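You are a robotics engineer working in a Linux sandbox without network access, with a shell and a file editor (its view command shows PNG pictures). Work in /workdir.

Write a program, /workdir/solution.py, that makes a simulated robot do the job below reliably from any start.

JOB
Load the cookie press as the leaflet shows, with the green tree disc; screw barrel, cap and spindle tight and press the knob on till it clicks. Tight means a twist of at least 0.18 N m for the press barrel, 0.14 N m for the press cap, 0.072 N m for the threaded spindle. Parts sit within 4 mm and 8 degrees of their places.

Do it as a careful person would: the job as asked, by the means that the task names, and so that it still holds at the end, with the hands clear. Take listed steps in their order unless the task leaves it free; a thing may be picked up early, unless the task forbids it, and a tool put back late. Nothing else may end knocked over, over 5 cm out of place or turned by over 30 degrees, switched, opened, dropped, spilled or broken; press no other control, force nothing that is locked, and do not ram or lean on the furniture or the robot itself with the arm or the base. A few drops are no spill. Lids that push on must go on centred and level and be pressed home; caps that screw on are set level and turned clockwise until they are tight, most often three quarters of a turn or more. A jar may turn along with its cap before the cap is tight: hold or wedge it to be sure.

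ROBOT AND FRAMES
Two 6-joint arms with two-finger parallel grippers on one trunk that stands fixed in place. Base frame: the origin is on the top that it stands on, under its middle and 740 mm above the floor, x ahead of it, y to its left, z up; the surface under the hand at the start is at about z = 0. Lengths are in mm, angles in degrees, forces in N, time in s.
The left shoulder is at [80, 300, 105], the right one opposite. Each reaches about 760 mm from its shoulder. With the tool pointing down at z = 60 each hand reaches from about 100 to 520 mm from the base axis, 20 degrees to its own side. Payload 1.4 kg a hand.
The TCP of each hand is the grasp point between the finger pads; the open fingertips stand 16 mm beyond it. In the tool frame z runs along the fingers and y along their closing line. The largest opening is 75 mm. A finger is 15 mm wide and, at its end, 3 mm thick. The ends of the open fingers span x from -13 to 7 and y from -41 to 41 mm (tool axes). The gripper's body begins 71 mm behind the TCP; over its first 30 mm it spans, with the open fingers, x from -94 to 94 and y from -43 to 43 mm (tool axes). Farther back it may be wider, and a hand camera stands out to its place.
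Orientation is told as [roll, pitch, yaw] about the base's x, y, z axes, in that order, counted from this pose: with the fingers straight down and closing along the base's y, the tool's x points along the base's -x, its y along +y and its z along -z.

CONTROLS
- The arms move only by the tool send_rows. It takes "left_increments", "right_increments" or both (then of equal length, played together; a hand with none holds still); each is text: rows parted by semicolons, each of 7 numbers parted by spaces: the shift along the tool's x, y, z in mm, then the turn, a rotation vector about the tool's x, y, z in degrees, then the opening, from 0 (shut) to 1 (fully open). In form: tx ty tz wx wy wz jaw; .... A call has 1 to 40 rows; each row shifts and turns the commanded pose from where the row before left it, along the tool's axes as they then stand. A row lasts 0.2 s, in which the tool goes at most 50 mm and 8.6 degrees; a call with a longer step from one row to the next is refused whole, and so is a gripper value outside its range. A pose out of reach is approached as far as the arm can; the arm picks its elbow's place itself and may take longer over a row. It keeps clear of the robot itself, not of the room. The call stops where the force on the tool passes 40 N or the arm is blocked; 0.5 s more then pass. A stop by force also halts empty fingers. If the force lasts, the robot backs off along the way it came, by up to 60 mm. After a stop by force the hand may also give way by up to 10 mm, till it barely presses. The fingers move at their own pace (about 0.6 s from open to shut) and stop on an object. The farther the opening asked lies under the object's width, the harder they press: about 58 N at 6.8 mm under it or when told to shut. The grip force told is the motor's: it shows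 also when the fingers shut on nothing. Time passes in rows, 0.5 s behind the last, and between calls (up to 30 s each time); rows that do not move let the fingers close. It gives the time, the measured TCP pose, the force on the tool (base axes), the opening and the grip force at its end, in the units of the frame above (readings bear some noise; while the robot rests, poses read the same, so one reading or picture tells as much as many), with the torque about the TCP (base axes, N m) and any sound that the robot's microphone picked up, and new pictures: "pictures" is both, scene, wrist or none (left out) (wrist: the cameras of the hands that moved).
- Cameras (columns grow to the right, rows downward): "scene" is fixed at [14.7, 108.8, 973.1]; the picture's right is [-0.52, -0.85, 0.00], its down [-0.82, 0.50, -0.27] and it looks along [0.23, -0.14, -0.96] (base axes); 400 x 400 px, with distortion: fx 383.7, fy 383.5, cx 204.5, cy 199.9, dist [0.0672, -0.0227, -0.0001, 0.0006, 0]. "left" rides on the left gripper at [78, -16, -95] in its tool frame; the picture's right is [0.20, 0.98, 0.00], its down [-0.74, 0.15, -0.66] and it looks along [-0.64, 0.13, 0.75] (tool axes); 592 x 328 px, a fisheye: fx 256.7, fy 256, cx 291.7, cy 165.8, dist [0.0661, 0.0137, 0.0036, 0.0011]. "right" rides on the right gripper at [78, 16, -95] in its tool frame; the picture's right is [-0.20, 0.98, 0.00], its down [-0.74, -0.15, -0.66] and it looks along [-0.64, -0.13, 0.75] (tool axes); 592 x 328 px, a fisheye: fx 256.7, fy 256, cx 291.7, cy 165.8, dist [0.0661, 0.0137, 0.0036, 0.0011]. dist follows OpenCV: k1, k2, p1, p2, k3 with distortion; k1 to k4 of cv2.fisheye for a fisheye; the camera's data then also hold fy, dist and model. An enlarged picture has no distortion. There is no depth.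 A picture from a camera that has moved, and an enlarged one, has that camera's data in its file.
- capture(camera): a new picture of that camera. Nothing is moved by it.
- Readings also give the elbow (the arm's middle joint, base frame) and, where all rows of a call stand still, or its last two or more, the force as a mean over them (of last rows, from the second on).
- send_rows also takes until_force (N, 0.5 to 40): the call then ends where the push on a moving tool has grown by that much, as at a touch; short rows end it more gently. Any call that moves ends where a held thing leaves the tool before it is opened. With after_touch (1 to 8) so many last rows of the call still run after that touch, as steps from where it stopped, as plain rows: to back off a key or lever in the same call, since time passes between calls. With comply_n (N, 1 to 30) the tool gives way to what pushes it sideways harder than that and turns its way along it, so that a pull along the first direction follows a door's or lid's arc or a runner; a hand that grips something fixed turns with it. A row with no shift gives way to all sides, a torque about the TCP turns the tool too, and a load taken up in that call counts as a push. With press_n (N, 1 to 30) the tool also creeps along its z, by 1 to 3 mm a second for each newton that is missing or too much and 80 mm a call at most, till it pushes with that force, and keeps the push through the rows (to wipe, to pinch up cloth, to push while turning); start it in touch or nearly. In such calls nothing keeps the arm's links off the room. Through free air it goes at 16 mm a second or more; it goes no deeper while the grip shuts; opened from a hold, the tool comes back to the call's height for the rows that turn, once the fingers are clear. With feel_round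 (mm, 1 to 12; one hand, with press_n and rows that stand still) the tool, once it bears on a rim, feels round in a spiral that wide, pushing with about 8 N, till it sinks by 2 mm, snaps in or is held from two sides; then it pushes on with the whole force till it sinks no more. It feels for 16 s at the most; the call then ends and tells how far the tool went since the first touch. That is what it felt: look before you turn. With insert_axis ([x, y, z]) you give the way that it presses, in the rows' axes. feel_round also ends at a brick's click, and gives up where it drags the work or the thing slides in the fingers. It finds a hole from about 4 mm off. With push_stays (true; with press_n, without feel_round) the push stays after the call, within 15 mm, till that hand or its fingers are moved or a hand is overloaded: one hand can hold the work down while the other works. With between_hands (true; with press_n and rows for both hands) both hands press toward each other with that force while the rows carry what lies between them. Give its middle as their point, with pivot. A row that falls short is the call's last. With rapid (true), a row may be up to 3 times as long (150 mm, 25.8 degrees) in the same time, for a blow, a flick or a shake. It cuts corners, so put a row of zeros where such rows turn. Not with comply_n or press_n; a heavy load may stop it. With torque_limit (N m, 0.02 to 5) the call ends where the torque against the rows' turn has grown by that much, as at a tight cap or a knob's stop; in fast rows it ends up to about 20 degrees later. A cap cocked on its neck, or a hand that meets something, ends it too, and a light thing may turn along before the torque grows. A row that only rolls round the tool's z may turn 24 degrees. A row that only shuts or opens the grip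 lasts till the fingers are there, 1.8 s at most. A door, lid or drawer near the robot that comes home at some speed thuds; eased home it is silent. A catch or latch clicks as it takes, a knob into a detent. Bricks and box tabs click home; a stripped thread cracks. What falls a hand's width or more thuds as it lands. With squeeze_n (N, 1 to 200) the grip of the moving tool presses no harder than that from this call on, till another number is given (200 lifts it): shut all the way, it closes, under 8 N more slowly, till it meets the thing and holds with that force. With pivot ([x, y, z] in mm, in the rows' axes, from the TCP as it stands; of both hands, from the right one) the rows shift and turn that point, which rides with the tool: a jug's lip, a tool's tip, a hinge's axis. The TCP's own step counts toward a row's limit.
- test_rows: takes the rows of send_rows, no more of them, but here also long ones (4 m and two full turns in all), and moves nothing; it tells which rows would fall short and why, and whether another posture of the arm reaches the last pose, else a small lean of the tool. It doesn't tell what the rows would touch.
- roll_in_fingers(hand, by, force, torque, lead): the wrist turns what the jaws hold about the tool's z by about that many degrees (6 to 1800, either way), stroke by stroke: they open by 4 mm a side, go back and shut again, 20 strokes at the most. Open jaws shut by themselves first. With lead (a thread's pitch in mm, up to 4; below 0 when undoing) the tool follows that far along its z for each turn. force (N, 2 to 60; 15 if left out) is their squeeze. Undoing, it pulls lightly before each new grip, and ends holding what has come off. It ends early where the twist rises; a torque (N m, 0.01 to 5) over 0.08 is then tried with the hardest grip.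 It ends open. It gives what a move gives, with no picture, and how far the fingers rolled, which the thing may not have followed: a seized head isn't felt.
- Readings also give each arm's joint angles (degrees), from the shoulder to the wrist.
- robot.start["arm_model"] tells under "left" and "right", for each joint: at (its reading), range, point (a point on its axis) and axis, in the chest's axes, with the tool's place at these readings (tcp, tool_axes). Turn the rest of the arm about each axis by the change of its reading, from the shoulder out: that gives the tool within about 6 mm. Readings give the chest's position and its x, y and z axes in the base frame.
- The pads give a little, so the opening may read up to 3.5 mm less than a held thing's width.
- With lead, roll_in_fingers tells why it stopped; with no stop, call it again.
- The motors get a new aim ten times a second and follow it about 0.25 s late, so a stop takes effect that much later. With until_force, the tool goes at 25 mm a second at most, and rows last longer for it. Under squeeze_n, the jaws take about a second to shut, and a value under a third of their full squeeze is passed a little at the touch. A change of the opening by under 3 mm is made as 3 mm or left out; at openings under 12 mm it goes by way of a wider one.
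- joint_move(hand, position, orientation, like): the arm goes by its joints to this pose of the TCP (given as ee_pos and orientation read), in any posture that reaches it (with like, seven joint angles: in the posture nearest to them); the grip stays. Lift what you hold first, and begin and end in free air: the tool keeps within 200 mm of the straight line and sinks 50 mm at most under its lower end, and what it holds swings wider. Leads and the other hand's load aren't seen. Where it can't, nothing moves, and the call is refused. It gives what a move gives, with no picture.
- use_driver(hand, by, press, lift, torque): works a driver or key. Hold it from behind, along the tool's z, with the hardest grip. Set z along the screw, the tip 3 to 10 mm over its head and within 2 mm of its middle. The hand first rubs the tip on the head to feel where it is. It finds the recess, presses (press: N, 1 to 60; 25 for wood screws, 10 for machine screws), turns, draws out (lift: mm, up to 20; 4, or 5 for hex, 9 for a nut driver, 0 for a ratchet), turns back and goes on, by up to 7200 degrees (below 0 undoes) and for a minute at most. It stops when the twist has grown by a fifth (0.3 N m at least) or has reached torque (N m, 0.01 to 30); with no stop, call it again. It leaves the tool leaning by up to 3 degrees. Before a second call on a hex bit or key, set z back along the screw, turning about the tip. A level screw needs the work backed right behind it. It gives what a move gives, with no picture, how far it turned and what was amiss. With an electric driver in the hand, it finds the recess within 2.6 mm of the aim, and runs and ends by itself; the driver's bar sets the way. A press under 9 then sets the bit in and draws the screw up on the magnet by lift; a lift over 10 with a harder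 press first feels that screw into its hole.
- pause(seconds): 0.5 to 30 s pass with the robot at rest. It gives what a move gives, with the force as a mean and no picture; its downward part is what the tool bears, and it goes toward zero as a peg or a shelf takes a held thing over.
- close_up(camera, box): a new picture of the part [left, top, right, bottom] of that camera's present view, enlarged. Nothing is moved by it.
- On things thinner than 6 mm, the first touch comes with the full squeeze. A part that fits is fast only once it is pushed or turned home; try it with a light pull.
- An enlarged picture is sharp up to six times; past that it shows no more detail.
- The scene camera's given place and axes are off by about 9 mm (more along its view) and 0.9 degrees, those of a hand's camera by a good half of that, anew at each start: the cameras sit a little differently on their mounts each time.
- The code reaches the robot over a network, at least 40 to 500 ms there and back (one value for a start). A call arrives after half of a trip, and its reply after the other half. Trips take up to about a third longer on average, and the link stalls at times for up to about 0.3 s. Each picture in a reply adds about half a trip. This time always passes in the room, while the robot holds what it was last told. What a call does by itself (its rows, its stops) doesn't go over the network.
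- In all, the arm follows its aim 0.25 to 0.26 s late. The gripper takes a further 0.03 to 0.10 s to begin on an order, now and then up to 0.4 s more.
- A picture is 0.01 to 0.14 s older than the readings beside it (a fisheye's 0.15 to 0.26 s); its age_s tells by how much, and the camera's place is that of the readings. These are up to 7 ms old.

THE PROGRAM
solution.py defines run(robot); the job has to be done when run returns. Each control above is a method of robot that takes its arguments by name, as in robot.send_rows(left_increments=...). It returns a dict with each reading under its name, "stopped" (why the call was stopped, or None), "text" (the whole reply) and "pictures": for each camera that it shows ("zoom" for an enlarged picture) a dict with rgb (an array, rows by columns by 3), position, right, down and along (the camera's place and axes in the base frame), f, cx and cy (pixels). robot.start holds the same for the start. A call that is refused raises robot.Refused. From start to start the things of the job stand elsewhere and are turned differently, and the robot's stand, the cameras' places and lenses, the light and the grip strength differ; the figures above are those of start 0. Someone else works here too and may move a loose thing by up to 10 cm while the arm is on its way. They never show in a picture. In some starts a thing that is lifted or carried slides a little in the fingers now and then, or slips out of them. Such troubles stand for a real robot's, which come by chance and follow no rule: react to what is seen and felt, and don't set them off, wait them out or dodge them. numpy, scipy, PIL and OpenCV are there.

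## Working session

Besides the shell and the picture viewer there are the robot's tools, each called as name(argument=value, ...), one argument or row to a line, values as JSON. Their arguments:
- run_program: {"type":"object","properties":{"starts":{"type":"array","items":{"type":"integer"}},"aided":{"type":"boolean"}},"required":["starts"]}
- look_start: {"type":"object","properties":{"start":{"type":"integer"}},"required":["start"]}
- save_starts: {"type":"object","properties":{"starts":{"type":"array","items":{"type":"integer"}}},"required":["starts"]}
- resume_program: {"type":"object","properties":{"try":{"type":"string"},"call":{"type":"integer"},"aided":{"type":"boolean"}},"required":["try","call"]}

Start 0 reads:
clock: 0.0
left_ee_pos: [399.8, 296.8, 130.0]
left_orientation: [-0.5, -0.5, 0.3]
left_force: [-1.2, 0.2, 0.0]
left_moment: [0.01, -0.02, 0.01]
left_grip_width: 75.0
left_finger_force: 0.1
left_joint angles: [0.3, 24.8, 0.0, 73.1, 81.6, 89.6, 0.6]
left_elbow: [191.0, 298.9, 344.9]
right_ee_pos: [399.4, -296.6, 130.7]
right_orientation: [0.5, -0.3, -0.5]
right_force: [-2.0, -0.1, -0.4]
right_moment: [-0.02, -0.01, -0.05]
right_grip_width: 75.0
right_finger_force: 0.0
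right_joint angles: [0.3, 24.9, 0.0, 72.8, 82.0, 89.5, 0.8]
right_elbow: [191.0, -299.0, 344.0]
chest position: [-0.1, 0.1, 105.1]
chest axes: [[1.0, 0.0, 0.0], [0.0, 1.0, 0.0], [0.0, 0.0, 1.0]]
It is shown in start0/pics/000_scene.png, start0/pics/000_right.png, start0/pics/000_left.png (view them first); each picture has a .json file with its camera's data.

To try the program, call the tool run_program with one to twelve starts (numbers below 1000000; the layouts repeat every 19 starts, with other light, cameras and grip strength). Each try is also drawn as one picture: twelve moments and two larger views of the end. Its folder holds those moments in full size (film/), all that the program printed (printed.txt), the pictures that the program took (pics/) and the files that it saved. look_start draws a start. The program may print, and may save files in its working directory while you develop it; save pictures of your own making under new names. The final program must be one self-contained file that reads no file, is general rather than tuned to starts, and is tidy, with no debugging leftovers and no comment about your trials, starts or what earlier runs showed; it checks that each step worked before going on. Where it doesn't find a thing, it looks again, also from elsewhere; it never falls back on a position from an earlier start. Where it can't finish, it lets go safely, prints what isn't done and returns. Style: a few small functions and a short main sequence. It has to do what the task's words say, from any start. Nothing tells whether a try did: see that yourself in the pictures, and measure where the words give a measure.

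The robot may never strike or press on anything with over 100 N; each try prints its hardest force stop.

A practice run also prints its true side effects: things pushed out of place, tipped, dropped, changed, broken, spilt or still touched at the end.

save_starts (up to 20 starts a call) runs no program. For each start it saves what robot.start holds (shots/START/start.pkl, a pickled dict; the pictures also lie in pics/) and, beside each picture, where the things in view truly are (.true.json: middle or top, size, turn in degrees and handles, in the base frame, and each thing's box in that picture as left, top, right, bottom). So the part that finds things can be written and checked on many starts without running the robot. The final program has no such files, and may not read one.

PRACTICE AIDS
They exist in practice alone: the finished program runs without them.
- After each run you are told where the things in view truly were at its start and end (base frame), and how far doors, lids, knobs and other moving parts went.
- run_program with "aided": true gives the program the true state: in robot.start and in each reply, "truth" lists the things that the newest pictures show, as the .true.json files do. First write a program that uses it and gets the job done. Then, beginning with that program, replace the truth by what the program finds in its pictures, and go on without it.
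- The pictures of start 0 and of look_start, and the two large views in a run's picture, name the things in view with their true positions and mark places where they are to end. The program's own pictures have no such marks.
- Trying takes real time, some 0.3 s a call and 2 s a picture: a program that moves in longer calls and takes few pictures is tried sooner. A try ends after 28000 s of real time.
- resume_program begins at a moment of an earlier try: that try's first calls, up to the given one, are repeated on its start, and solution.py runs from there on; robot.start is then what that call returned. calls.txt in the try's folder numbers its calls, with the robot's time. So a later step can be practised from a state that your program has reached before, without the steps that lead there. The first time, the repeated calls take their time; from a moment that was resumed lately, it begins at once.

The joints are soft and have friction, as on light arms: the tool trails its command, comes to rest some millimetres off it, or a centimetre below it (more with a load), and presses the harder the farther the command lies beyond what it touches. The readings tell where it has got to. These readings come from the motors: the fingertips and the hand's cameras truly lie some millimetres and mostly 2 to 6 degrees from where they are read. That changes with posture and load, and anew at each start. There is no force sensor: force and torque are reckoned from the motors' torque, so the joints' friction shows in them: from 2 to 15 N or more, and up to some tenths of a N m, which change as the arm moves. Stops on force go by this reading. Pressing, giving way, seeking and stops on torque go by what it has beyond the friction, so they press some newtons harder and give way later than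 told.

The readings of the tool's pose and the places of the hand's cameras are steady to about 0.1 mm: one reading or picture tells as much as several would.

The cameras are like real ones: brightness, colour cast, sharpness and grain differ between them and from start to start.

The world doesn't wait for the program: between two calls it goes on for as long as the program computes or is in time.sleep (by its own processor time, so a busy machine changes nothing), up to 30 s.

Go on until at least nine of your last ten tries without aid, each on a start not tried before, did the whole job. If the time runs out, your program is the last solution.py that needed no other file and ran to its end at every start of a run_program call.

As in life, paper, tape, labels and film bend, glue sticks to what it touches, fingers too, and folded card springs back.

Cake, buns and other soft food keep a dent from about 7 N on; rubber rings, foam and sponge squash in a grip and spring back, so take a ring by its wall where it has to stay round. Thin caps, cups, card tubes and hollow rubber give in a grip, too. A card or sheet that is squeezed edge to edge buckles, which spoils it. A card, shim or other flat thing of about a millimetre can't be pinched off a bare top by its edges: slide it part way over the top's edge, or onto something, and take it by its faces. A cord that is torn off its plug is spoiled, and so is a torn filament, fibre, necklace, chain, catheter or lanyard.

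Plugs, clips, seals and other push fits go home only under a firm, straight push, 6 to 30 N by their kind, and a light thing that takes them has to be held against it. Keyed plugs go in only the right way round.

```bash
cd /workdir; ls -laR . | head -50; cat start0/pics/*.json; nproc; python3 -c "import cv2, scipy, numpy; print(cv2.__version__, scipy.__version__, numpy.__version__)"
```

```text
.:
total 16
drwxr-xr-x  4 agent agent 4096 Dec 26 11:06 .
drwxr-xr-x 22 root  root  4096 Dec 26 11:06 ..
drwxr-xr-x  2 agent agent 4096 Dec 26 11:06 pics
drwxr-xr-x  3 agent agent 4096 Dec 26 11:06 start0

./pics:
total 8
drwxr-xr-x 2 agent agent 4096 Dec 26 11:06 .
drwxr-xr-x 4 agent agent 4096 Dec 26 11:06 ..

./start0:
total 12
drwxr-xr-x 3 agent agent 4096 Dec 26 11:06 .
drwxr-xr-x 4 agent agent 4096 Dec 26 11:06 ..
drwxr-xr-x 2 agent agent 4096 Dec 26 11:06 pics

./start0/pics:
total 784
drwxr-xr-x 2 agent agent   4096 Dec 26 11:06 .
drwxr-xr-x 3 agent agent   4096 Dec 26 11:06 ..
-rw-r--r-- 1 agent agent    270 Jan  1  1970 000_left.json
-rw-r--r-- 1 agent agent 229397 Jan  1  1970 000_left.png
-rw-r--r-- 1 agent agent    271 Jan  1  1970 000_right.json
-rw-r--r-- 1 agent agent 290149 Jan  1  1970 000_right.png
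-rw-r--r-- 1 agent agent    273 Jan  1  1970 000_scene.json
-rw-r--r-- 1 agent agent 254323 Jan  1  1970 000_scene.png
{"position": [321.3, 281.5, 224.2], "right": [-0.2086, 0.978, -0.0091], "down": [0.7321, 0.1623, 0.6615], "along": [0.6484, 0.1314, -0.7499], "f": 256.7, "cx": 291.7, "cy": 165.8, "fy": 256.0, "dist": [0.0661, 0.0137, 0.0036, 0.0011], "model": "fisheye", "age_s": 0.177}{"position": [321.2, -280.6, 225.6], "right": [0.2107, 0.9775, 0.0093], "down": [0.7339, -0.1644, 0.6592], "along": [0.6459, -0.1321, -0.752], "f": 256.7, "cx": 291.7, "cy": 165.8, "fy": 256.0, "dist": [0.0661, 0.0137, 0.0036, 0.0011], "model": "fisheye", "age_s": 0.219}{"position": [14.7, 108.8, 973.1], "right": [-0.5186, -0.855, 0.0], "down": [-0.8238, 0.4997, -0.2677], "along": [0.2289, -0.1388, -0.9635], "f": 383.7, "cx": 204.5, "cy": 199.9, "fy": 383.5, "dist": [0.0672, -0.0227, -0.0001, 0.0006, 0], "model": "radial", "age_s": 0.049}2
4.12.0 1.16.1 2.3.5
```

View /workdir/start0/pics/000_scene.png

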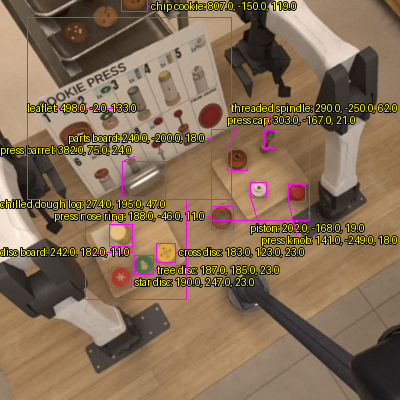

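View /workdir/start0/pics/000_right.png

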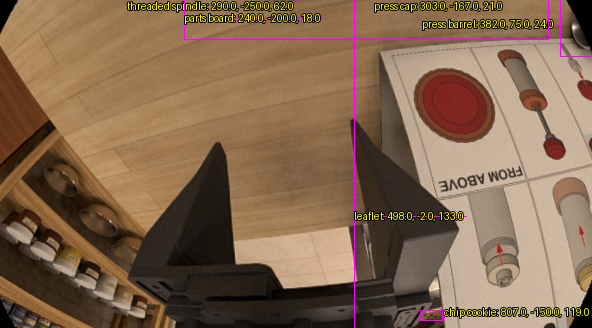

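View /workdir/start0/pics/000_left.png

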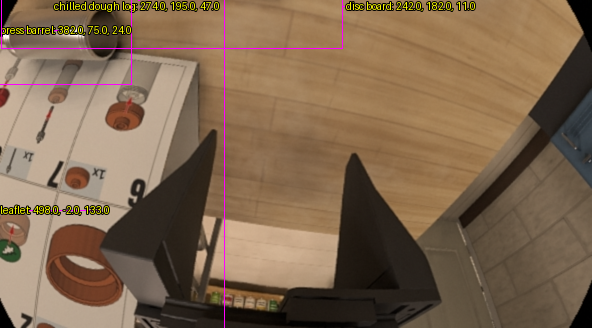

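save_starts(
  starts=[0,1,2,3,4,5,6,7,8,9,10,11,12,13,14,15,16,17,18],
)

```text
shots/0: start.pkl, pics/000_scene.true.json, pics/000_right.true.json, pics/000_left.true.json
shots/1: start.pkl, pics/000_scene.true.json, pics/000_right.true.json, pics/000_left.true.json
shots/2: start.pkl, pics/000_scene.true.json, pics/000_right.true.json, pics/000_left.true.json
shots/3: start.pkl, pics/000_scene.true.json, pics/000_right.true.json, pics/000_left.true.json
shots/4: start.pkl, pics/000_scene.true.json, pics/000_right.true.json, pics/000_left.true.json
shots/5: start.pkl, pics/000_scene.true.json, pics/000_right.true.json, pics/000_left.true.json
shots/6: start.pkl, pics/000_scene.true.json, pics/000_right.true.json, pics/000_left.true.json
shots/7: start.pkl, pics/000_scene.true.json, pics/000_right.true.json, pics/000_left.true.json
shots/8: start.pkl, pics/000_scene.true.json, pics/000_right.true.json, pics/000_left.true.json
shots/9: start.pkl, pics/000_scene.true.json, pics/000_right.true.json, pics/000_left.true.json
shots/10: start.pkl, pics/000_scene.true.json, pics/000_right.true.json, pics/000_left.true.json
shots/11: start.pkl, pics/000_scene.true.json, pics/000_right.true.json, pics/000_left.true.json
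shots/12: start.pkl, pics/000_scene.true.json, pics/000_right.true.json, pics/000_left.true.json
shots/13: start.pkl, pics/000_scene.true.json, pics/000_right.true.json, pics/000_left.true.json
shots/14: start.pkl, pics/000_scene.true.json, pics/000_right.true.json, pics/000_left.true.json
shots/15: start.pkl, pics/000_scene.true.json, pics/000_right.true.json, pics/000_left.true.json
shots/16: start.pkl, pics/000_scene.true.json, pics/000_right.true.json, pics/000_left.true.json
shots/17: start.pkl, pics/000_scene.true.json, pics/000_right.true.json, pics/000_left.true.json
shots/18: start.pkl, pics/000_scene.true.json, pics/000_right.true.json, pics/000_left.true.json
```

```bash
cd /workdir; cat > solution.py <<'EOF'
import pickle
def run(robot):
    s = robot.start
    for k,v in s.items():
        if k!='pictures': print(k, v)
    for k,p in s['pictures'].items(): print(k, {a:b for a,b in p.items() if a!='rgb'})
    r = robot.close_up(camera='scene', box=[25,15,235,225])
    print(r['text'])
    print({k:v for k,v in r.items() if k!='pictures'})
    print({a:b for a,b in r['pictures']['zoom'].items() if a!='rgb'}, r['pictures']['zoom']['rgb'].shape)
    for box in ([30,60,110,140],[90,35,170,115],[150,20,230,100],[50,115,130,195],[110,90,190,170],[160,65,240,145],[205,115,315,225],[80,200,190,310]):
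        r = robot.close_up(camera='scene', box=box)
EOF
```

```text
(no output)
```

run_program(
  starts=[0],
  aided=true,
)

```text
start 0: the program ran to its end; ended at 4 s after 9 calls; force stops 0; side effects: none; picture: runs/002_start0/film.png
truly, at the start (base frame, mm): press nose ring middle [188.0, -46.0, 11.0], turned -93.0 degrees; tree disc middle [187.0, 185.0, 23.0], turned -93.0 degrees; chilled dough log middle [274.0, 195.0, 47.0], turned -150.0 degrees; piston middle [202.0, -168.0, 19.0], turned 47.0 degrees; press barrel middle [382.0, 75.0, 24.0], turned 2.0 degrees; press cap middle [303.0, -167.0, 21.0], turned 50.0 degrees; threaded spindle middle [290.0, -250.0, 62.0], turned -90.0 degrees; press knob middle [141.0, -249.0, 18.0], turned -30.0 degrees; parts board middle [240.0, -200.0, 18.0], turned -90.0 degrees; disc board middle [242.0, 182.0, 11.0], turned -93.0 degrees; star disc middle [190.0, 247.0, 23.0], turned -93.0 degrees; cross disc middle [183.0, 123.0, 23.0], turned -93.0 degrees; leaflet middle [498.0, -2.0, 133.0], turned -91.0 degrees; chip cookie middle [807.0, -150.0, 119.0], turned -83.0 degrees
truly, at the end (base frame, mm): press nose ring middle [188.0, -46.0, 11.0], turned -93.0 degrees; tree disc middle [187.0, 185.0, 23.0], turned -93.0 degrees; chilled dough log middle [274.0, 195.0, 47.0], turned -150.0 degrees; piston middle [202.0, -168.0, 19.0], turned 47.0 degrees; press barrel middle [382.0, 75.0, 24.0], turned 2.0 degrees; press cap middle [303.0, -167.0, 21.0], turned 50.0 degrees; threaded spindle middle [290.0, -250.0, 62.0], turned -90.0 degrees; press knob middle [141.0, -249.0, 18.0], turned -30.0 degrees; parts board middle [240.0, -200.0, 18.0], turned -90.0 degrees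; disc board middle [242.0, 182.0, 11.0], turned -93.0 degrees; star disc middle [190.0, 247.0, 23.0], turned -93.0 degrees; cross disc middle [183.0, 123.0, 23.0], turned -93.0 degrees; leaflet middle [498.0, -2.0, 133.0], turned -91.0 degrees; chip cookie middle [807.0, -150.0, 119.0], turned -83.0 degrees
: 256.7, 'cx': 291.7, 'cy': 165.8, 'fy': 256.0, 'dist': array([0.0661, 0.0137, 0.0036, 0.0011]), 'model': 'fisheye', 'age_s': 0.177}
1.92 times; it has an f, cx and cy of its own
{'stopped': None, 'text': '1.92 times; it has an f, cx and cy of its own', '1.92 times; it has an f, cx and cy of its own': '', 'truth': [{'name': 'press nose ring', 'centre': [188.0, -46.0, 11.0], 'size': [56.0, 56.0, 22.0], 'yaw': -93.0, 'tilt': 0, 'foot_top_z': [0.0, 22.0]}, {'name': 'tree disc', 'centre': [187.0, 185.0, 23.0], 'size': [47.0, 47.0, 2.0], 'yaw': -93.0, 'tilt': 0, 'foot_top_z': [22.0, 24.0]}, {'name': 'chilled dough log', 'centre': [274.0, 195.0, 47.0], 'size': [39.0, 38.0, 79.0], 'yaw': -150.0, 'tilt': 0, 'foot_top_z': [8.0, 87.0]}, {'name': 'piston', 'centre': [202.0, -168.0, 19.0], 'size': [41.0, 41.0, 23.0], 'yaw': 47.0, 'tilt': 0, 'foot_top_z': [8.0, 31.0]}, {'name': 'press barrel', 'centre': [382.0, 75.0, 24.0], 'size': [47.0, 47.0, 105.0], 'yaw': 2.0, 'tilt': 90, 'foot_top_z': [-9.0, 57.0]}, {'name': 'press cap', 'centre': [303.0, -167.0, 21.0], 'size': [56.0, 56.0, 26.0], 'yaw': 50.0, 'tilt': 0, 'foot_top_z': [8.0, 34.0]}, {'name': 'threaded spindle', 'centre': [290.0, -250.0, 62.0], 'size': [22.0, 22.0, 108.0], 'yaw': -90.0, 'tilt': 0, 'foot_top_z': [8.0, 116.0]}, {'name': 'press knob', 'centre': [141.0, -249.0, 18.0], 'size': [44.0, 44.0, 21.0], 'yaw': -30.0, 'tilt': 21, 'foot_top_z': [-3.0, 38.0]}, {'name': 'parts board', 'centre': [240.0, -200.0, 18.0], 'size':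 [200.0, 190.0, 36.0], 'yaw': -90.0, 'tilt': 0, 'foot_top_z': [0.0, 36.0]}, {'name': 'disc board', 'centre': [242.0, 182.0, 11.0], 'size': [200.0, 190.0, 22.0], 'yaw': -93.0, 'tilt': 0, 'foot_top_z': [0.0, 22.0]}, {'name': 'star disc', 'centre': [190.0, 247.0, 23.0], 'size': [47.0, 47.0, 2.0], 'yaw': -93.0, 'tilt': 0, 'foot_top_z': [22.0, 24.0]}, {'name': 'cross disc', 'centre': [183.0, 123.0, 23.0], 'size': [47.0, 47.0, 2.0], 'yaw': -93.0, 'tilt': 0, 'foot_top_z': [22.0, 24.0]}, {'name': 'leaflet', 'centre': [498.0, -2.0, 133.0], 'size': [420.0, 193.0, 265.0], 'yaw': -91.0, 'tilt': 0, 'foot_top_z': [0.0, 265.0]}, {'name': 'chip cookie', 'centre': [807.0, -150.0, 119.0], 'size': [64.0, 61.0, 12.0], 'yaw': -83.0, 'tilt': 0, 'foot_top_z': [113.0, 125.0]}]}
{'position': array([ 14.7, 108.8, 973.1]), 'right': array([-0.5186, -0.855 ,  0.    ]), 'down': array([-0.8238,  0.4997, -0.2677]), 'along': array([ 0.2289, -0.1388, -0.9635]), 'f': 738.6, 'cx': 341.2, 'cy': 351.2, 'age_s': 0.029} (400, 400, 3)
```

```bash
cd /workdir; ls runs/002_start0 runs/002_start0/*; cat runs/002_start0/printed.txt | head -c 5000; cat runs/002_start0/calls.txt; cat shots/0/pics/000_scene.true.json
```

```text
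runs/002_start0/calls.txt
runs/002_start0/film.png
runs/002_start0/printed.txt
runs/002_start0/solution.py

runs/002_start0:
calls.txt
film
film.png
pics
printed.txt
solution.py

runs/002_start0/film:
00_0s.png
01_0s.png
02_0s.png
03_0s.png
04_0s.png
05_0s.png
06_4s.png
07_4s.png
08_4s.png
09_4s.png
10_4s.png
11_4s.png

runs/002_start0/pics:
000_left.json
000_left.png
000_right.json
000_right.png
000_scene.json
000_scene.png
001_zoom.json
001_zoom.png
002_zoom.json
002_zoom.png
003_zoom.json
003_zoom.png
004_zoom.json
004_zoom.png
005_zoom.json
005_zoom.png
006_zoom.json
006_zoom.png
007_zoom.json
007_zoom.png
008_zoom.json
008_zoom.png
009_zoom.json
009_zoom.png
stopped None
text clock: 0.0
left_ee_pos: [399.8, 296.8, 130.0]
left_orientation: [-0.5, -0.5, 0.3]
left_force: [-1.2, 0.2, 0.0]
left_moment: [0.01, -0.02, 0.01]
left_grip_width: 75.0
left_finger_force: 0.1
left_joint angles: [0.3, 24.8, 0.0, 73.1, 81.6, 89.6, 0.6]
left_elbow: [191.0, 298.9, 344.9]
right_ee_pos: [399.4, -296.6, 130.7]
right_orientation: [0.5, -0.3, -0.5]
right_force: [-2.0, -0.1, -0.4]
right_moment: [-0.02, -0.01, -0.05]
right_grip_width: 75.0
right_finger_force: 0.0
right_joint angles: [0.3, 24.9, 0.0, 72.8, 82.0, 89.5, 0.8]
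right_elbow: [191.0, -299.0, 344.0]
chest position: [-0.1, 0.1, 105.1]
chest axes: [[1.0, 0.0, 0.0], [0.0, 1.0, 0.0], [0.0, 0.0, 1.0]]
clock 0.0
left_ee_pos [399.8, 296.8, 130.0]
left_orientation [-0.5, -0.5, 0.3]
left_force [-1.2, 0.2, 0.0]
left_moment [0.01, -0.02, 0.01]
left_grip_width 75.0
left_finger_force 0.1
left_joint angles [0.3, 24.8, 0.0, 73.1, 81.6, 89.6, 0.6]
left_elbow [191.0, 298.9, 344.9]
right_ee_pos [399.4, -296.6, 130.7]
right_orientation [0.5, -0.3, -0.5]
right_force [-2.0, -0.1, -0.4]
right_moment [-0.02, -0.01, -0.05]
right_grip_width 75.0
right_finger_force 0.0
right_joint angles [0.3, 24.9, 0.0, 72.8, 82.0, 89.5, 0.8]
right_elbow [191.0, -299.0, 344.0]
chest position [-0.1, 0.1, 105.1]
chest axes [[1.0, 0.0, 0.0], [0.0, 1.0, 0.0], [0.0, 0.0, 1.0]]
truth [{'name': 'press nose ring', 'centre': [188.0, -46.0, 11.0], 'size': [56.0, 56.0, 22.0], 'yaw': -93.0, 'tilt': 0, 'foot_top_z': [0.0, 22.0]}, {'name': 'tree disc', 'centre': [187.0, 185.0, 23.0], 'size': [47.0, 47.0, 2.0], 'yaw': -93.0, 'tilt': 0, 'foot_top_z': [22.0, 24.0]}, {'name': 'chilled dough log', 'centre': [274.0, 195.0, 47.0], 'size': [39.0, 38.0, 79.0], 'yaw': -150.0, 'tilt': 0, 'foot_top_z': [8.0, 87.0]}, {'name': 'piston', 'centre': [202.0, -168.0, 19.0], 'size': [41.0, 41.0, 23.0], 'yaw': 47.0, 'tilt': 0, 'foot_top_z': [8.0, 31.0]}, {'name': 'press barrel', 'centre': [382.0, 75.0, 24.0], 'size': [47.0, 47.0, 105.0], 'yaw': 2.0, 'tilt': 90, 'foot_top_z': [-9.0, 57.0]}, {'name': 'press cap', 'centre': [303.0, -167.0, 21.0], 'size': [56.0, 56.0, 26.0], 'yaw': 50.0, 'tilt': 0, 'foot_top_z': [8.0, 34.0]}, {'name': 'threaded spindle', 'centre': [290.0, -250.0, 62.0], 'size': [22.0, 22.0, 108.0], 'yaw': -90.0, 'tilt': 0, 'foot_top_z': [8.0, 116.0]}, {'name': 'press knob', 'centre': [141.0, -249.0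, 18.0], 'size': [44.0, 44.0, 21.0], 'yaw': -30.0, 'tilt': 21, 'foot_top_z': [-3.0, 38.0]}, {'name': 'parts board', 'centre': [240.0, -200.0, 18.0], 'size': [200.0, 190.0, 36.0], 'yaw': -90.0, 'tilt': 0, 'foot_top_z': [0.0, 36.0]}, {'name': 'disc board', 'centre': [242.0, 182.0, 11.0], 'size': [200.0, 190.0, 22.0], 'yaw': -93.0, 'tilt': 0, 'foot_top_z': [0.0, 22.0]}, {'name': 'star disc', 'centre': [190.0, 247.0, 23.0], 'size': [47.0, 47.0, 2.0], 'yaw': -93.0, 'tilt': 0, 'foot_top_z': [22.0, 24.0]}, {'name': 'cross disc', 'centre': [183.0, 123.0, 23.0], 'size': [47.0, 47.0, 2.0], 'yaw': -93.0, 'tilt': 0, 'foot_top_z': [22.0, 24.0]}, {'name': 'leaflet', 'centre': [498.0, -2.0, 133.0], 'size': [420.0, 193.0, 265.0], 'yaw': -91.0, 'tilt': 0, 'foot_top_z': [0.0, 265.0]}, {'name': 'chip cookie', 'centre': [807.0, -150.0, 119.0], 'size': [64.0, 61.0, 12.0], 'yaw': -83.0, 'tilt': 0, 'foot_top_z': [113.0, 125.0]}]
arm_model {'left': {'at': [0.25, 24.78, 0.0, 73.09, 81.61, 89.55, 0.56], 'range': [[-148.0, 173.0], [-88.0, 118.0], [0.0, 0.0], [2.0, 175.0], [-88.0, 88.0], [2.0, 178.0], [-118.0, 118.0]], 'point': [[60.0, 300.0, -40.9], [80.0, 299.9, 0.0], [80.0, 299.9, 0.0], [190.7, 299.4, 239.7], [441.6, 298.3, 265.6], [481.7, 298.1, 192.0], [442.6, 298.0, 156.3]], 'axis': [[0.0, 0.0, -1.0], [0.0044, 1.0, 0.0], [0.0, 0.0, 0.0], [0.0044, 1.0, 0.0], [0.0044, 1.0, 0.0], [1.0, -0.0044, 0.0091], [-0.0091, 0.0079, 0.9999]], 'slides': [False, False, False, False, False, False, False], 'tcp': [399.8, 296.8, 24.9], 'tool_axes': [[-0.9999, -0.0054, -0.009], [-0.0054, 1.0, -0.0079], [0.0091, -0.0079, -0.9999]]}, 'right': {'at': [0.26, 24.9, 0.0, 72.77, 81.99, 89.53, 0.76], 'range': [[-148.0, 173.0], [-88.0, 118.0], [0.0, 0.0], [2.0, 175.0], [-88.0, 88.0], [2.0, 178.0], [-118.0, 118.0]], 'point':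 [[60.0, -300.0, -40.9], [80.0, -299.9, 0.0], [80.0, -299.9, 0.0], [191.1, -299.4, 239.5], [442.0, -298.2, 266.3], [481.9, -298.1, 192.5], [442.6, -298.0, 157.0]], 'axis': [[0.0, 0.0, 1.0], [-0.0046, 1.0, 0.0], [0.0, 0.0, 0.0], [-0.0046, 1.0, 0.0], [-0.0046, 1.0, 0.0], [-1.0, -0.0046, -0.006], [0.0059, 0.0082, -0.9999]], 'slides': [False, False, False, False, False, False, False], 'tcp': [399.4, -296.5, 25.7], 'tool_axes': [[-0.9999, 0.0087, -0.0059], [0.0087, 0.9999, 0.0083], [0.0059, 0.0082, -0.9999]]}}
scene {'position': array([ 14.7, 108.8, 973.1]), 'right': array([-0.5186, -0.855 ,  0.    ]), 'down': array([-0.8238,  0.4997, -0.2677]), 'along': array([ 0.2289, -0.1388, -0.9635]), 'f': 383.7, 'cx': 204.5, 'cy': 199.9, 'fy': 383.5, 'dist': array([ 0.0672, -0.0227, -0.0001,  0.0006,  0.    ]), 'model': 'radial', 'age_s': 0.049}
1 0.2 s close_up
2 0.6 s close_up
3 1.1 s close_up
4 1.5 s close_up
5 1.9 s close_up
6 2.4 s close_up
7 2.8 s close_up
8 3.3 s close_up
9 3.7 s close_up
{"time_s": 0.0, "things": [{"name": "press nose ring", "centre": [188.0, -46.0, 11.0], "size": [56.0, 56.0, 22.0], "yaw": -93.0, "tilt": 0, "foot_top_z": [0.0, 22.0], "box": [211, 206, 233, 229]}, {"name": "tree disc", "centre": [187.0, 185.0, 23.0], "size": [47.0, 47.0, 2.0], "yaw": -93.0, "tilt": 0, "foot_top_z": [22.0, 24.0], "box": [134, 255, 153, 274]}, {"name": "chilled dough log", "centre": [274.0, 195.0, 47.0], "size": [39.0, 38.0, 79.0], "yaw": -150.0, "tilt": 0, "foot_top_z": [8.0, 87.0], "box": [109, 224, 132, 246]}, {"name": "piston", "centre": [202.0, -168.0, 19.0], "size": [41.0, 41.0, 23.0], "yaw": 47.0, "tilt": 0, "foot_top_z": [8.0, 31.0], "box": [250, 182, 266, 197]}, {"name": "press barrel", "centre": [382.0, 75.0, 24.0], "size": [47.0, 47.0, 105.0], "yaw": 2.0, "tilt": 90, "foot_top_z":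 [-9.0, 57.0], "box": [122, 161, 165, 197]}, {"name": "press cap", "centre": [303.0, -167.0, 21.0], "size": [56.0, 56.0, 26.0], "yaw": 50.0, "tilt": 0, "foot_top_z": [8.0, 34.0], "box": [227, 149, 247, 170]}, {"name": "threaded spindle", "centre": [290.0, -250.0, 62.0], "size": [22.0, 22.0, 108.0], "yaw": -90.0, "tilt": 0, "foot_top_z": [8.0, 116.0], "box": [264, 130, 275, 148]}, {"name": "press knob", "centre": [141.0, -249.0, 18.0], "size": [44.0, 44.0, 21.0], "yaw": -30.0, "tilt": 21, "foot_top_z": [-3.0, 38.0], "box": [288, 184, 305, 201]}, {"name": "parts board", "centre": [240.0, -200.0, 18.0], "size": [200.0, 190.0, 36.0], "yaw": -90.0, "tilt": 0, "foot_top_z": [0.0, 36.0], "box": [211, 129, 309, 220]}, {"name": "disc board", "centre": [242.0, 182.0, 11.0], "size": [200.0, 190.0, 22.0], "yaw": -93.0, "tilt": 0, "foot_top_z": [0.0, 22.0], "box": [85, 199, 186, 299]}, {"name": "star disc", "centre": [190.0, 247.0, 23.0], "size": [47.0, 47.0, 2.0], "yaw": -93.0, "tilt": 0, "foot_top_z": [22.0, 24.0], "box": [111, 267, 131, 287]}, {"name": "cross disc", "centre": [183.0, 123.0, 23.0], "size": [47.0, 47.0, 2.0], "yaw": -93.0, "tilt": 0, "foot_top_z": [22.0, 24.0], "box": [156, 243, 175, 262]}, {"name": "leaflet", "centre": [498.0, -2.0, 133.0], "size": [420.0, 193.0, 265.0], "yaw": -91.0, "tilt": 0, "foot_top_z": [0.0, 265.0], "box": [27, 17, 231, 199]}, {"name": "chip cookie", "centre": [807.0, -150.0, 119.0], "size": [64.0, 61.0, 12.0], "yaw": -83.0, "tilt": 0, "foot_top_z": [113.0, 125.0], "box": [121, -6, 147, 11]}]}
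```

View /workdir/runs/002_start0/film.png

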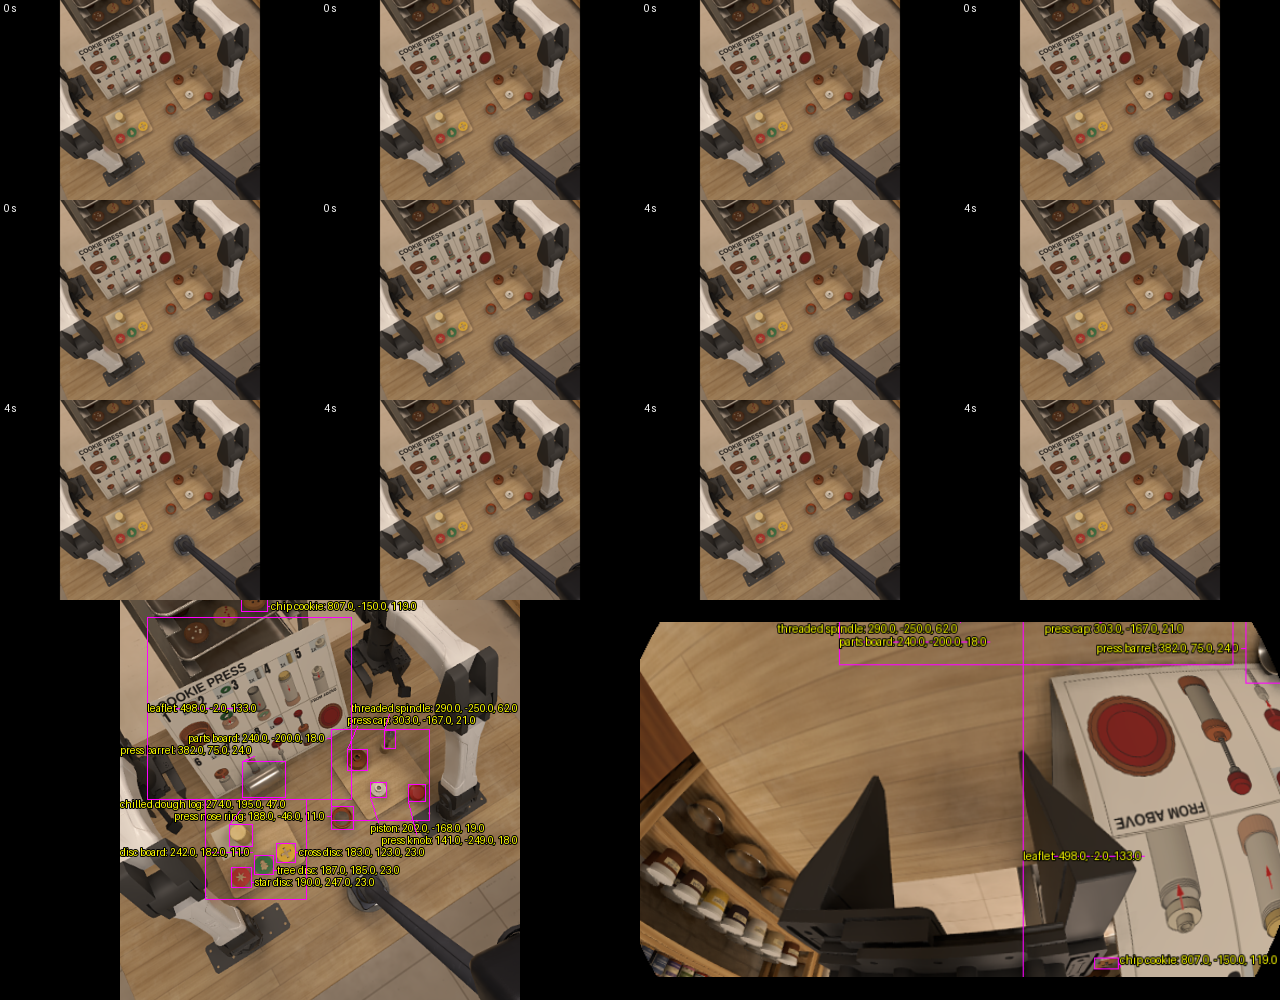

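```bash
cd /workdir; mkdir -p tmp; cat > mont.py <<'EOF'
import sys, cv2, numpy as np
def mont(files, out, cols=3, scale=1.0):
    ims=[cv2.imread(f) if isinstance(f,str) else f for f in files]
    ims=[cv2.resize(i,None,fx=scale,fy=scale,interpolation=cv2.INTER_CUBIC if scale>1 else cv2.INTER_AREA) for i in ims]
    h=max(i.shape[0] for i in ims); w=max(i.shape[1] for i in ims)
    rows=(len(ims)+cols-1)//cols
    M=np.zeros((rows*h,cols*w,3),np.uint8)
    for k,i in enumerate(ims):
        M[k//cols*h:k//cols*h+i.shape[0],k%cols*w:k%cols*w+i.shape[1]]=i
        if isinstance(files[k],str):
            cv2.putText(M,files[k].split('/')[-1][:-4],(k%cols*w+3,k//cols*h+12),cv2.FONT_HERSHEY_SIMPLEX,0.4,(0,255,255),1)
    cv2.imwrite(out,M)
if __name__=='__main__':
    mont(sys.argv[4:],sys.argv[1],int(sys.argv[2]),float(sys.argv[3]))
EOF
P=runs/002_start0/pics; python3 mont.py tmp/a.png 3 1.2 $P/00[2-7]_zoom.png;  python3 mont.py tmp/b.png 2 1.7 $P/00[89]_zoom.png
```

```text
(no output)
```

View /workdir/tmp/a.png

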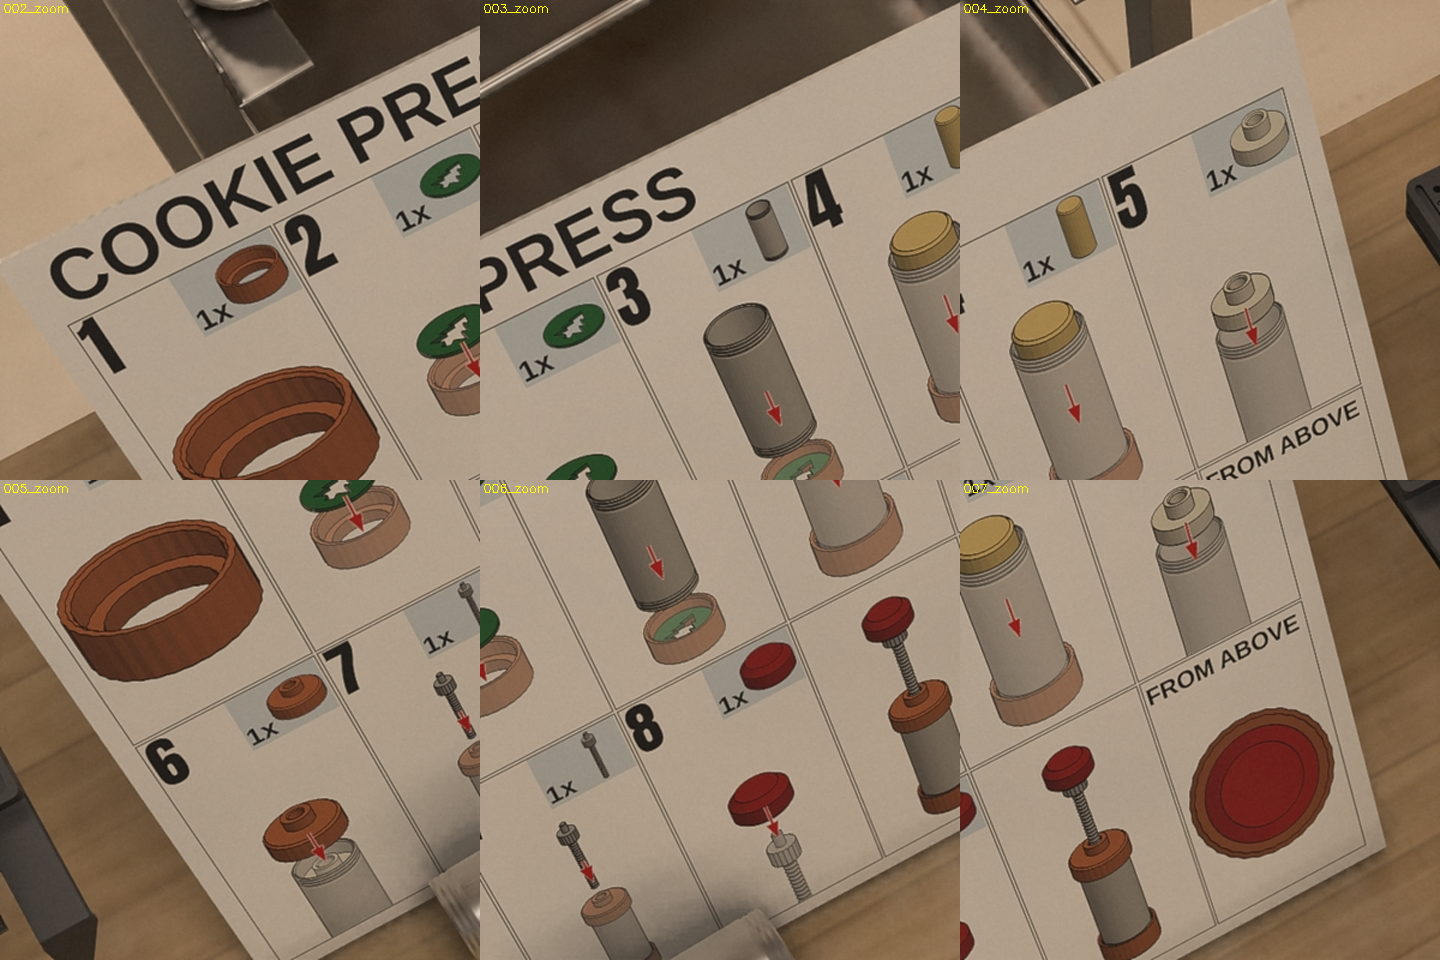

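View /workdir/tmp/b.png

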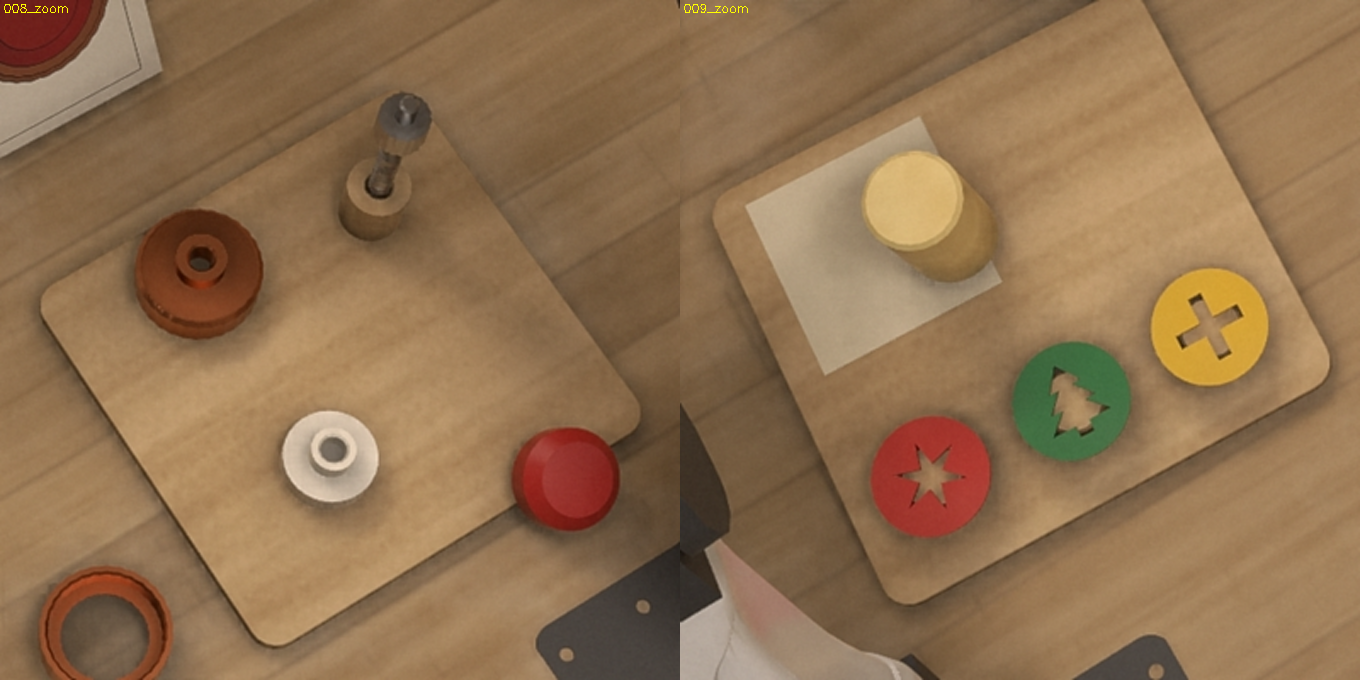

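```bash
cd /workdir; python3 - <<'EOF'
import json,pickle
for s in range(19):
    t=json.load(open(f'shots/{s}/pics/000_scene.true.json'))['things']
    st=pickle.load(open(f'shots/{s}/start.pkl','rb'))
    print('--',s, st['left_ee_pos'], st['right_ee_pos'], st['chest position'], st['pictures']['scene']['position'], st['pictures']['scene']['f'], st['pictures']['scene']['rgb'].shape)
    print('  '+'; '.join(f"{x['name'].replace('press ','').replace('chilled ','').replace('threaded ','')} {[int(v) for v in x['centre']]} y{int(x['yaw'])}"+(f" T{x['tilt']}" if x['tilt'] else '') for x in t if 'cookie' not in x['name']))
EOF
python3 mont.py tmp/a.png 4 1.0 $(for i in 0 1 2 3 4 5 6 7 8 9 10 11; do echo shots/$i/pics/000_scene.png; done); python3 mont.py tmp/b.png 4 1.0 $(for i in 12 13 14 15 16 17 18; do echo shots/$i/pics/000_scene.png; done)
```

```text
-- 0 [399.8, 296.8, 130.0] [399.4, -296.6, 130.7] [-0.1, 0.1, 105.1] [ 14.7 108.8 973.1] 383.7 (400, 400, 3)
  nose ring [188, -46, 11] y-93; tree disc [187, 185, 23] y-93; dough log [274, 195, 47] y-150; piston [202, -168, 19] y47; barrel [382, 75, 24] y2 T90; cap [303, -167, 21] y50; spindle [290, -250, 62] y-90; knob [141, -249, 18] y-30 T21; parts board [240, -200, 18] y-90; disc board [242, 182, 11] y-93; star disc [190, 247, 23] y-93; cross disc [183, 123, 23] y-93; leaflet [498, -2, 133] y-91
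-- 1 [398.1, 296.7, 131.0] [399.3, -296.6, 130.7] [0.0, -0.0, 105.0] [-455.3  603.5  904.3] 539.8 (400, 400, 3)
  nose ring [236, -147, 11] y-95; tree disc [242, 67, 23] y-107; dough log [310, 46, 47] y158; piston [243, -265, 19] y-104; barrel [339, -31, 31] y178 T90; cap [349, -204, 21] y95; spindle [344, -347, 62] y-88; knob [258, -345, 18] y-172; parts board [292, -298, 18] y-88; leaflet [539, -123, 133] y-90; star disc [259, 127, 23] y-107; disc board [295, 52, 11] y-107; cross disc [224, 8, 23] y-107
-- 2 [399.4, 296.2, 130.0] [399.3, -296.4, 131.0] [0.1, 0.0, 105.1] [-677.5 -951.5 1002.9] 539.8 (400, 400, 3)
  nose ring [235, -29, 11] y-80; tree disc [235, 160, 23] y-90; dough log [335, 205, 47] y-90; piston [186, -138, 19] y134; barrel [351, 135, 32] y89 T90; cap [356, -181, 21] y-130; spindle [327, -247, 62] y-89; knob [245, -216, 18] y-45; parts board [275, -198, 18] y-89; star disc [235, 222, 23] y-90; disc board [290, 160, 11] y-90; cross disc [235, 98, 23] y-90; leaflet [534, -17, 133] y-94
-- 3 [399.3, 296.6, 130.1] [399.6, -297.0, 130.7] [-0.0, -0.1, 105.0] [-182.4  433.7  652.4] 493.2 (400, 400, 3)
  nose ring [257, -38, 11] y-100; tree disc [235, 160, 23] y-90; dough log [457, 194, 19] y-97 T90; piston [261, -146, 19] y110; barrel [329, 90, 32] y157 T90; cap [352, -150, 21] y178; spindle [340, -241, 62] y-91; knob [213, -238, 18] y-111; parts board [290, -190, 18] y-91; star disc [235, 222, 23] y-90; disc board [290, 160, 11] y-90; leaflet [544, -62, 133] y-89; cross disc [235, 98, 23] y-90
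-- 4 [399.8, 296.8, 130.1] [400.1, -296.7, 130.5] [-0.3, 0.1, 105.0] [ -776.9 -1379.6  1310.4] 539.8 (400, 400, 3)
  nose ring [242, -25, 11] y-78; tree disc [237, 204, 23] y-104; dough log [343, 198, 47] y176; piston [392, -191, 18] y-105 T22; barrel [392, 64, 24] y65 T90; cap [392, -110, 18] y83 T11; spindle [340, -250, 62] y-90; knob [277, -184, 18] y-16; star disc [252, 264, 23] y-104; parts board [290, -200, 18] y-90; disc board [290, 190, 11] y-104; cross disc [222, 143, 23] y-104; leaflet [543, -29, 133] y-90
-- 5 [399.4, 296.2, 126.7] [399.3, -296.7, 130.5] [0.2, 0.1, 105.0] [-165.4 -369.5  818. ] 452.8 (400, 400, 3)
  nose ring [211, 25, 11] y-85; tree disc [185, 210, 23] y-90; dough log [256, 209, 47] y-166; piston [190, -100, 19] y-90; barrel [324, 190, 32] y111 T90; cap [287, -64, 21] y91; spindle [290, -200, 62] y-90; knob [288, -147, 18] y-63; disc board [240, 210, 11] y-90; star disc [185, 272, 23] y-90; parts board [240, -150, 18] y-90; leaflet [495, 59, 133] y-92; cross disc [185, 148, 23] y-90
-- 6 [399.4, 296.3, 130.4] [399.9, -296.8, 130.5] [0.1, 0.1, 105.0] [-71.7 332.  816.9] 463.6 (400, 400, 3)
  nose ring [263, -42, 11] y-66; tree disc [241, 177, 23] y-107; dough log [421, 127, 40] y3 T47; piston [293, -125, 19] y145; barrel [303, 141, 32] y155 T90; cap [369, -138, 21] y-171; spindle [340, -250, 62] y-90; knob [270, -219, 18] y160; star disc [260, 236, 23] y-107; parts board [290, -200, 18] y-90; disc board [294, 160, 11] y-107; cross disc [223, 117, 23] y-107; leaflet [529, -35, 133] y-91
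-- 7 [399.8, 296.6, 130.2] [400.1, -297.5, 130.7] [-0.0, 0.0, 105.0] [-88.1 400.7 804.7] 491.3 (400, 400, 3)
  nose ring [229, -93, 11] y-94; tree disc [227, 102, 23] y-89; dough log [327, 149, 47] y-89; piston [211, -182, 19] y-70; barrel [381, 41, 31] y95 T98; cap [306, -178, 21] y-36; spindle [340, -300, 62] y-90; knob [254, -272, 18] y19; parts board [290, -250, 18] y-90; star disc [227, 164, 23] y-89; leaflet [530, -73, 133] y-89; disc board [282, 103, 11] y-89; cross disc [228, 40, 23] y-89
-- 8 [399.6, 297.0, 129.7] [399.1, -296.6, 130.7] [-0.0, 0.1, 105.0] [-380.4 -714.8  889.7] 539.8 (400, 400, 3)
  nose ring [229, -25, 11] y-68; tree disc [235, 160, 23] y-90; dough log [335, 205, 47] y-90; piston [215, -243, 19] y60; barrel [361, 121, 31] y117 T90; cap [351, -101, 21] y106; spindle [340, -250, 62] y-90; knob [396, -240, 16] y119 T15; parts board [290, -200, 18] y-90; star disc [235, 222, 23] y-90; disc board [290, 160, 11] y-90; cross disc [235, 98, 23] y-90; leaflet [545, -40, 133] y-90
-- 9 [308.7, 296.1, 129.9] [399.6, -296.8, 130.6] [-0.2, 0.0, 105.0] [-99.  -11.4 953.1] 493.6 (400, 400, 3)
  nose ring [195, 18, 11] y-109; tree disc [179, 210, 23] y-88; dough log [296, 227, 47] y63; piston [290, -140, 19] y-76; barrel [267, 150, 32] y123 T90; cap [327, -52, 18] y-114 T11; spindle [290, -200, 62] y-90; knob [157, -159, 18] y84; disc board [234, 212, 11] y-88; star disc [177, 272, 23] y-88; cross disc [181, 148, 23] y-88; parts board [240, -150, 18] y-90; leaflet [489, 26, 133] y-86
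-- 10 [399.2, 296.1, 129.6] [399.9, -296.7, 130.8] [-0.1, 0.2, 105.2] [-195.3  420.7  722.4] 497.7 (400, 400, 3)
  nose ring [236, -84, 11] y-110; tree disc [233, 106, 23] y-87; dough log [330, 156, 47] y-87; piston [262, -239, 19] y-51; barrel [350, 79, 32] y-127 T90; cap [348, -233, 21] y38; spindle [341, -299, 62] y-86; knob [197, -299, 18] y110; parts board [288, -253, 18] y-86; leaflet [536, -138, 133] y-94; star disc [230, 168, 23] y-87; disc board [288, 109, 11] y-87; cross disc [236, 44, 23] y-87
-- 11 [399.6, 296.8, 129.1] [399.5, -296.5, 130.8] [0.0, 0.1, 104.9] [-1004.   1142.9  1383.7] 539.8 (400, 400, 3)Traceback (most recent call last):
  File "<stdin>", line 6, in <module>
  File "<stdin>", line 6, in <genexpr>
KeyError: 'yaw'
```

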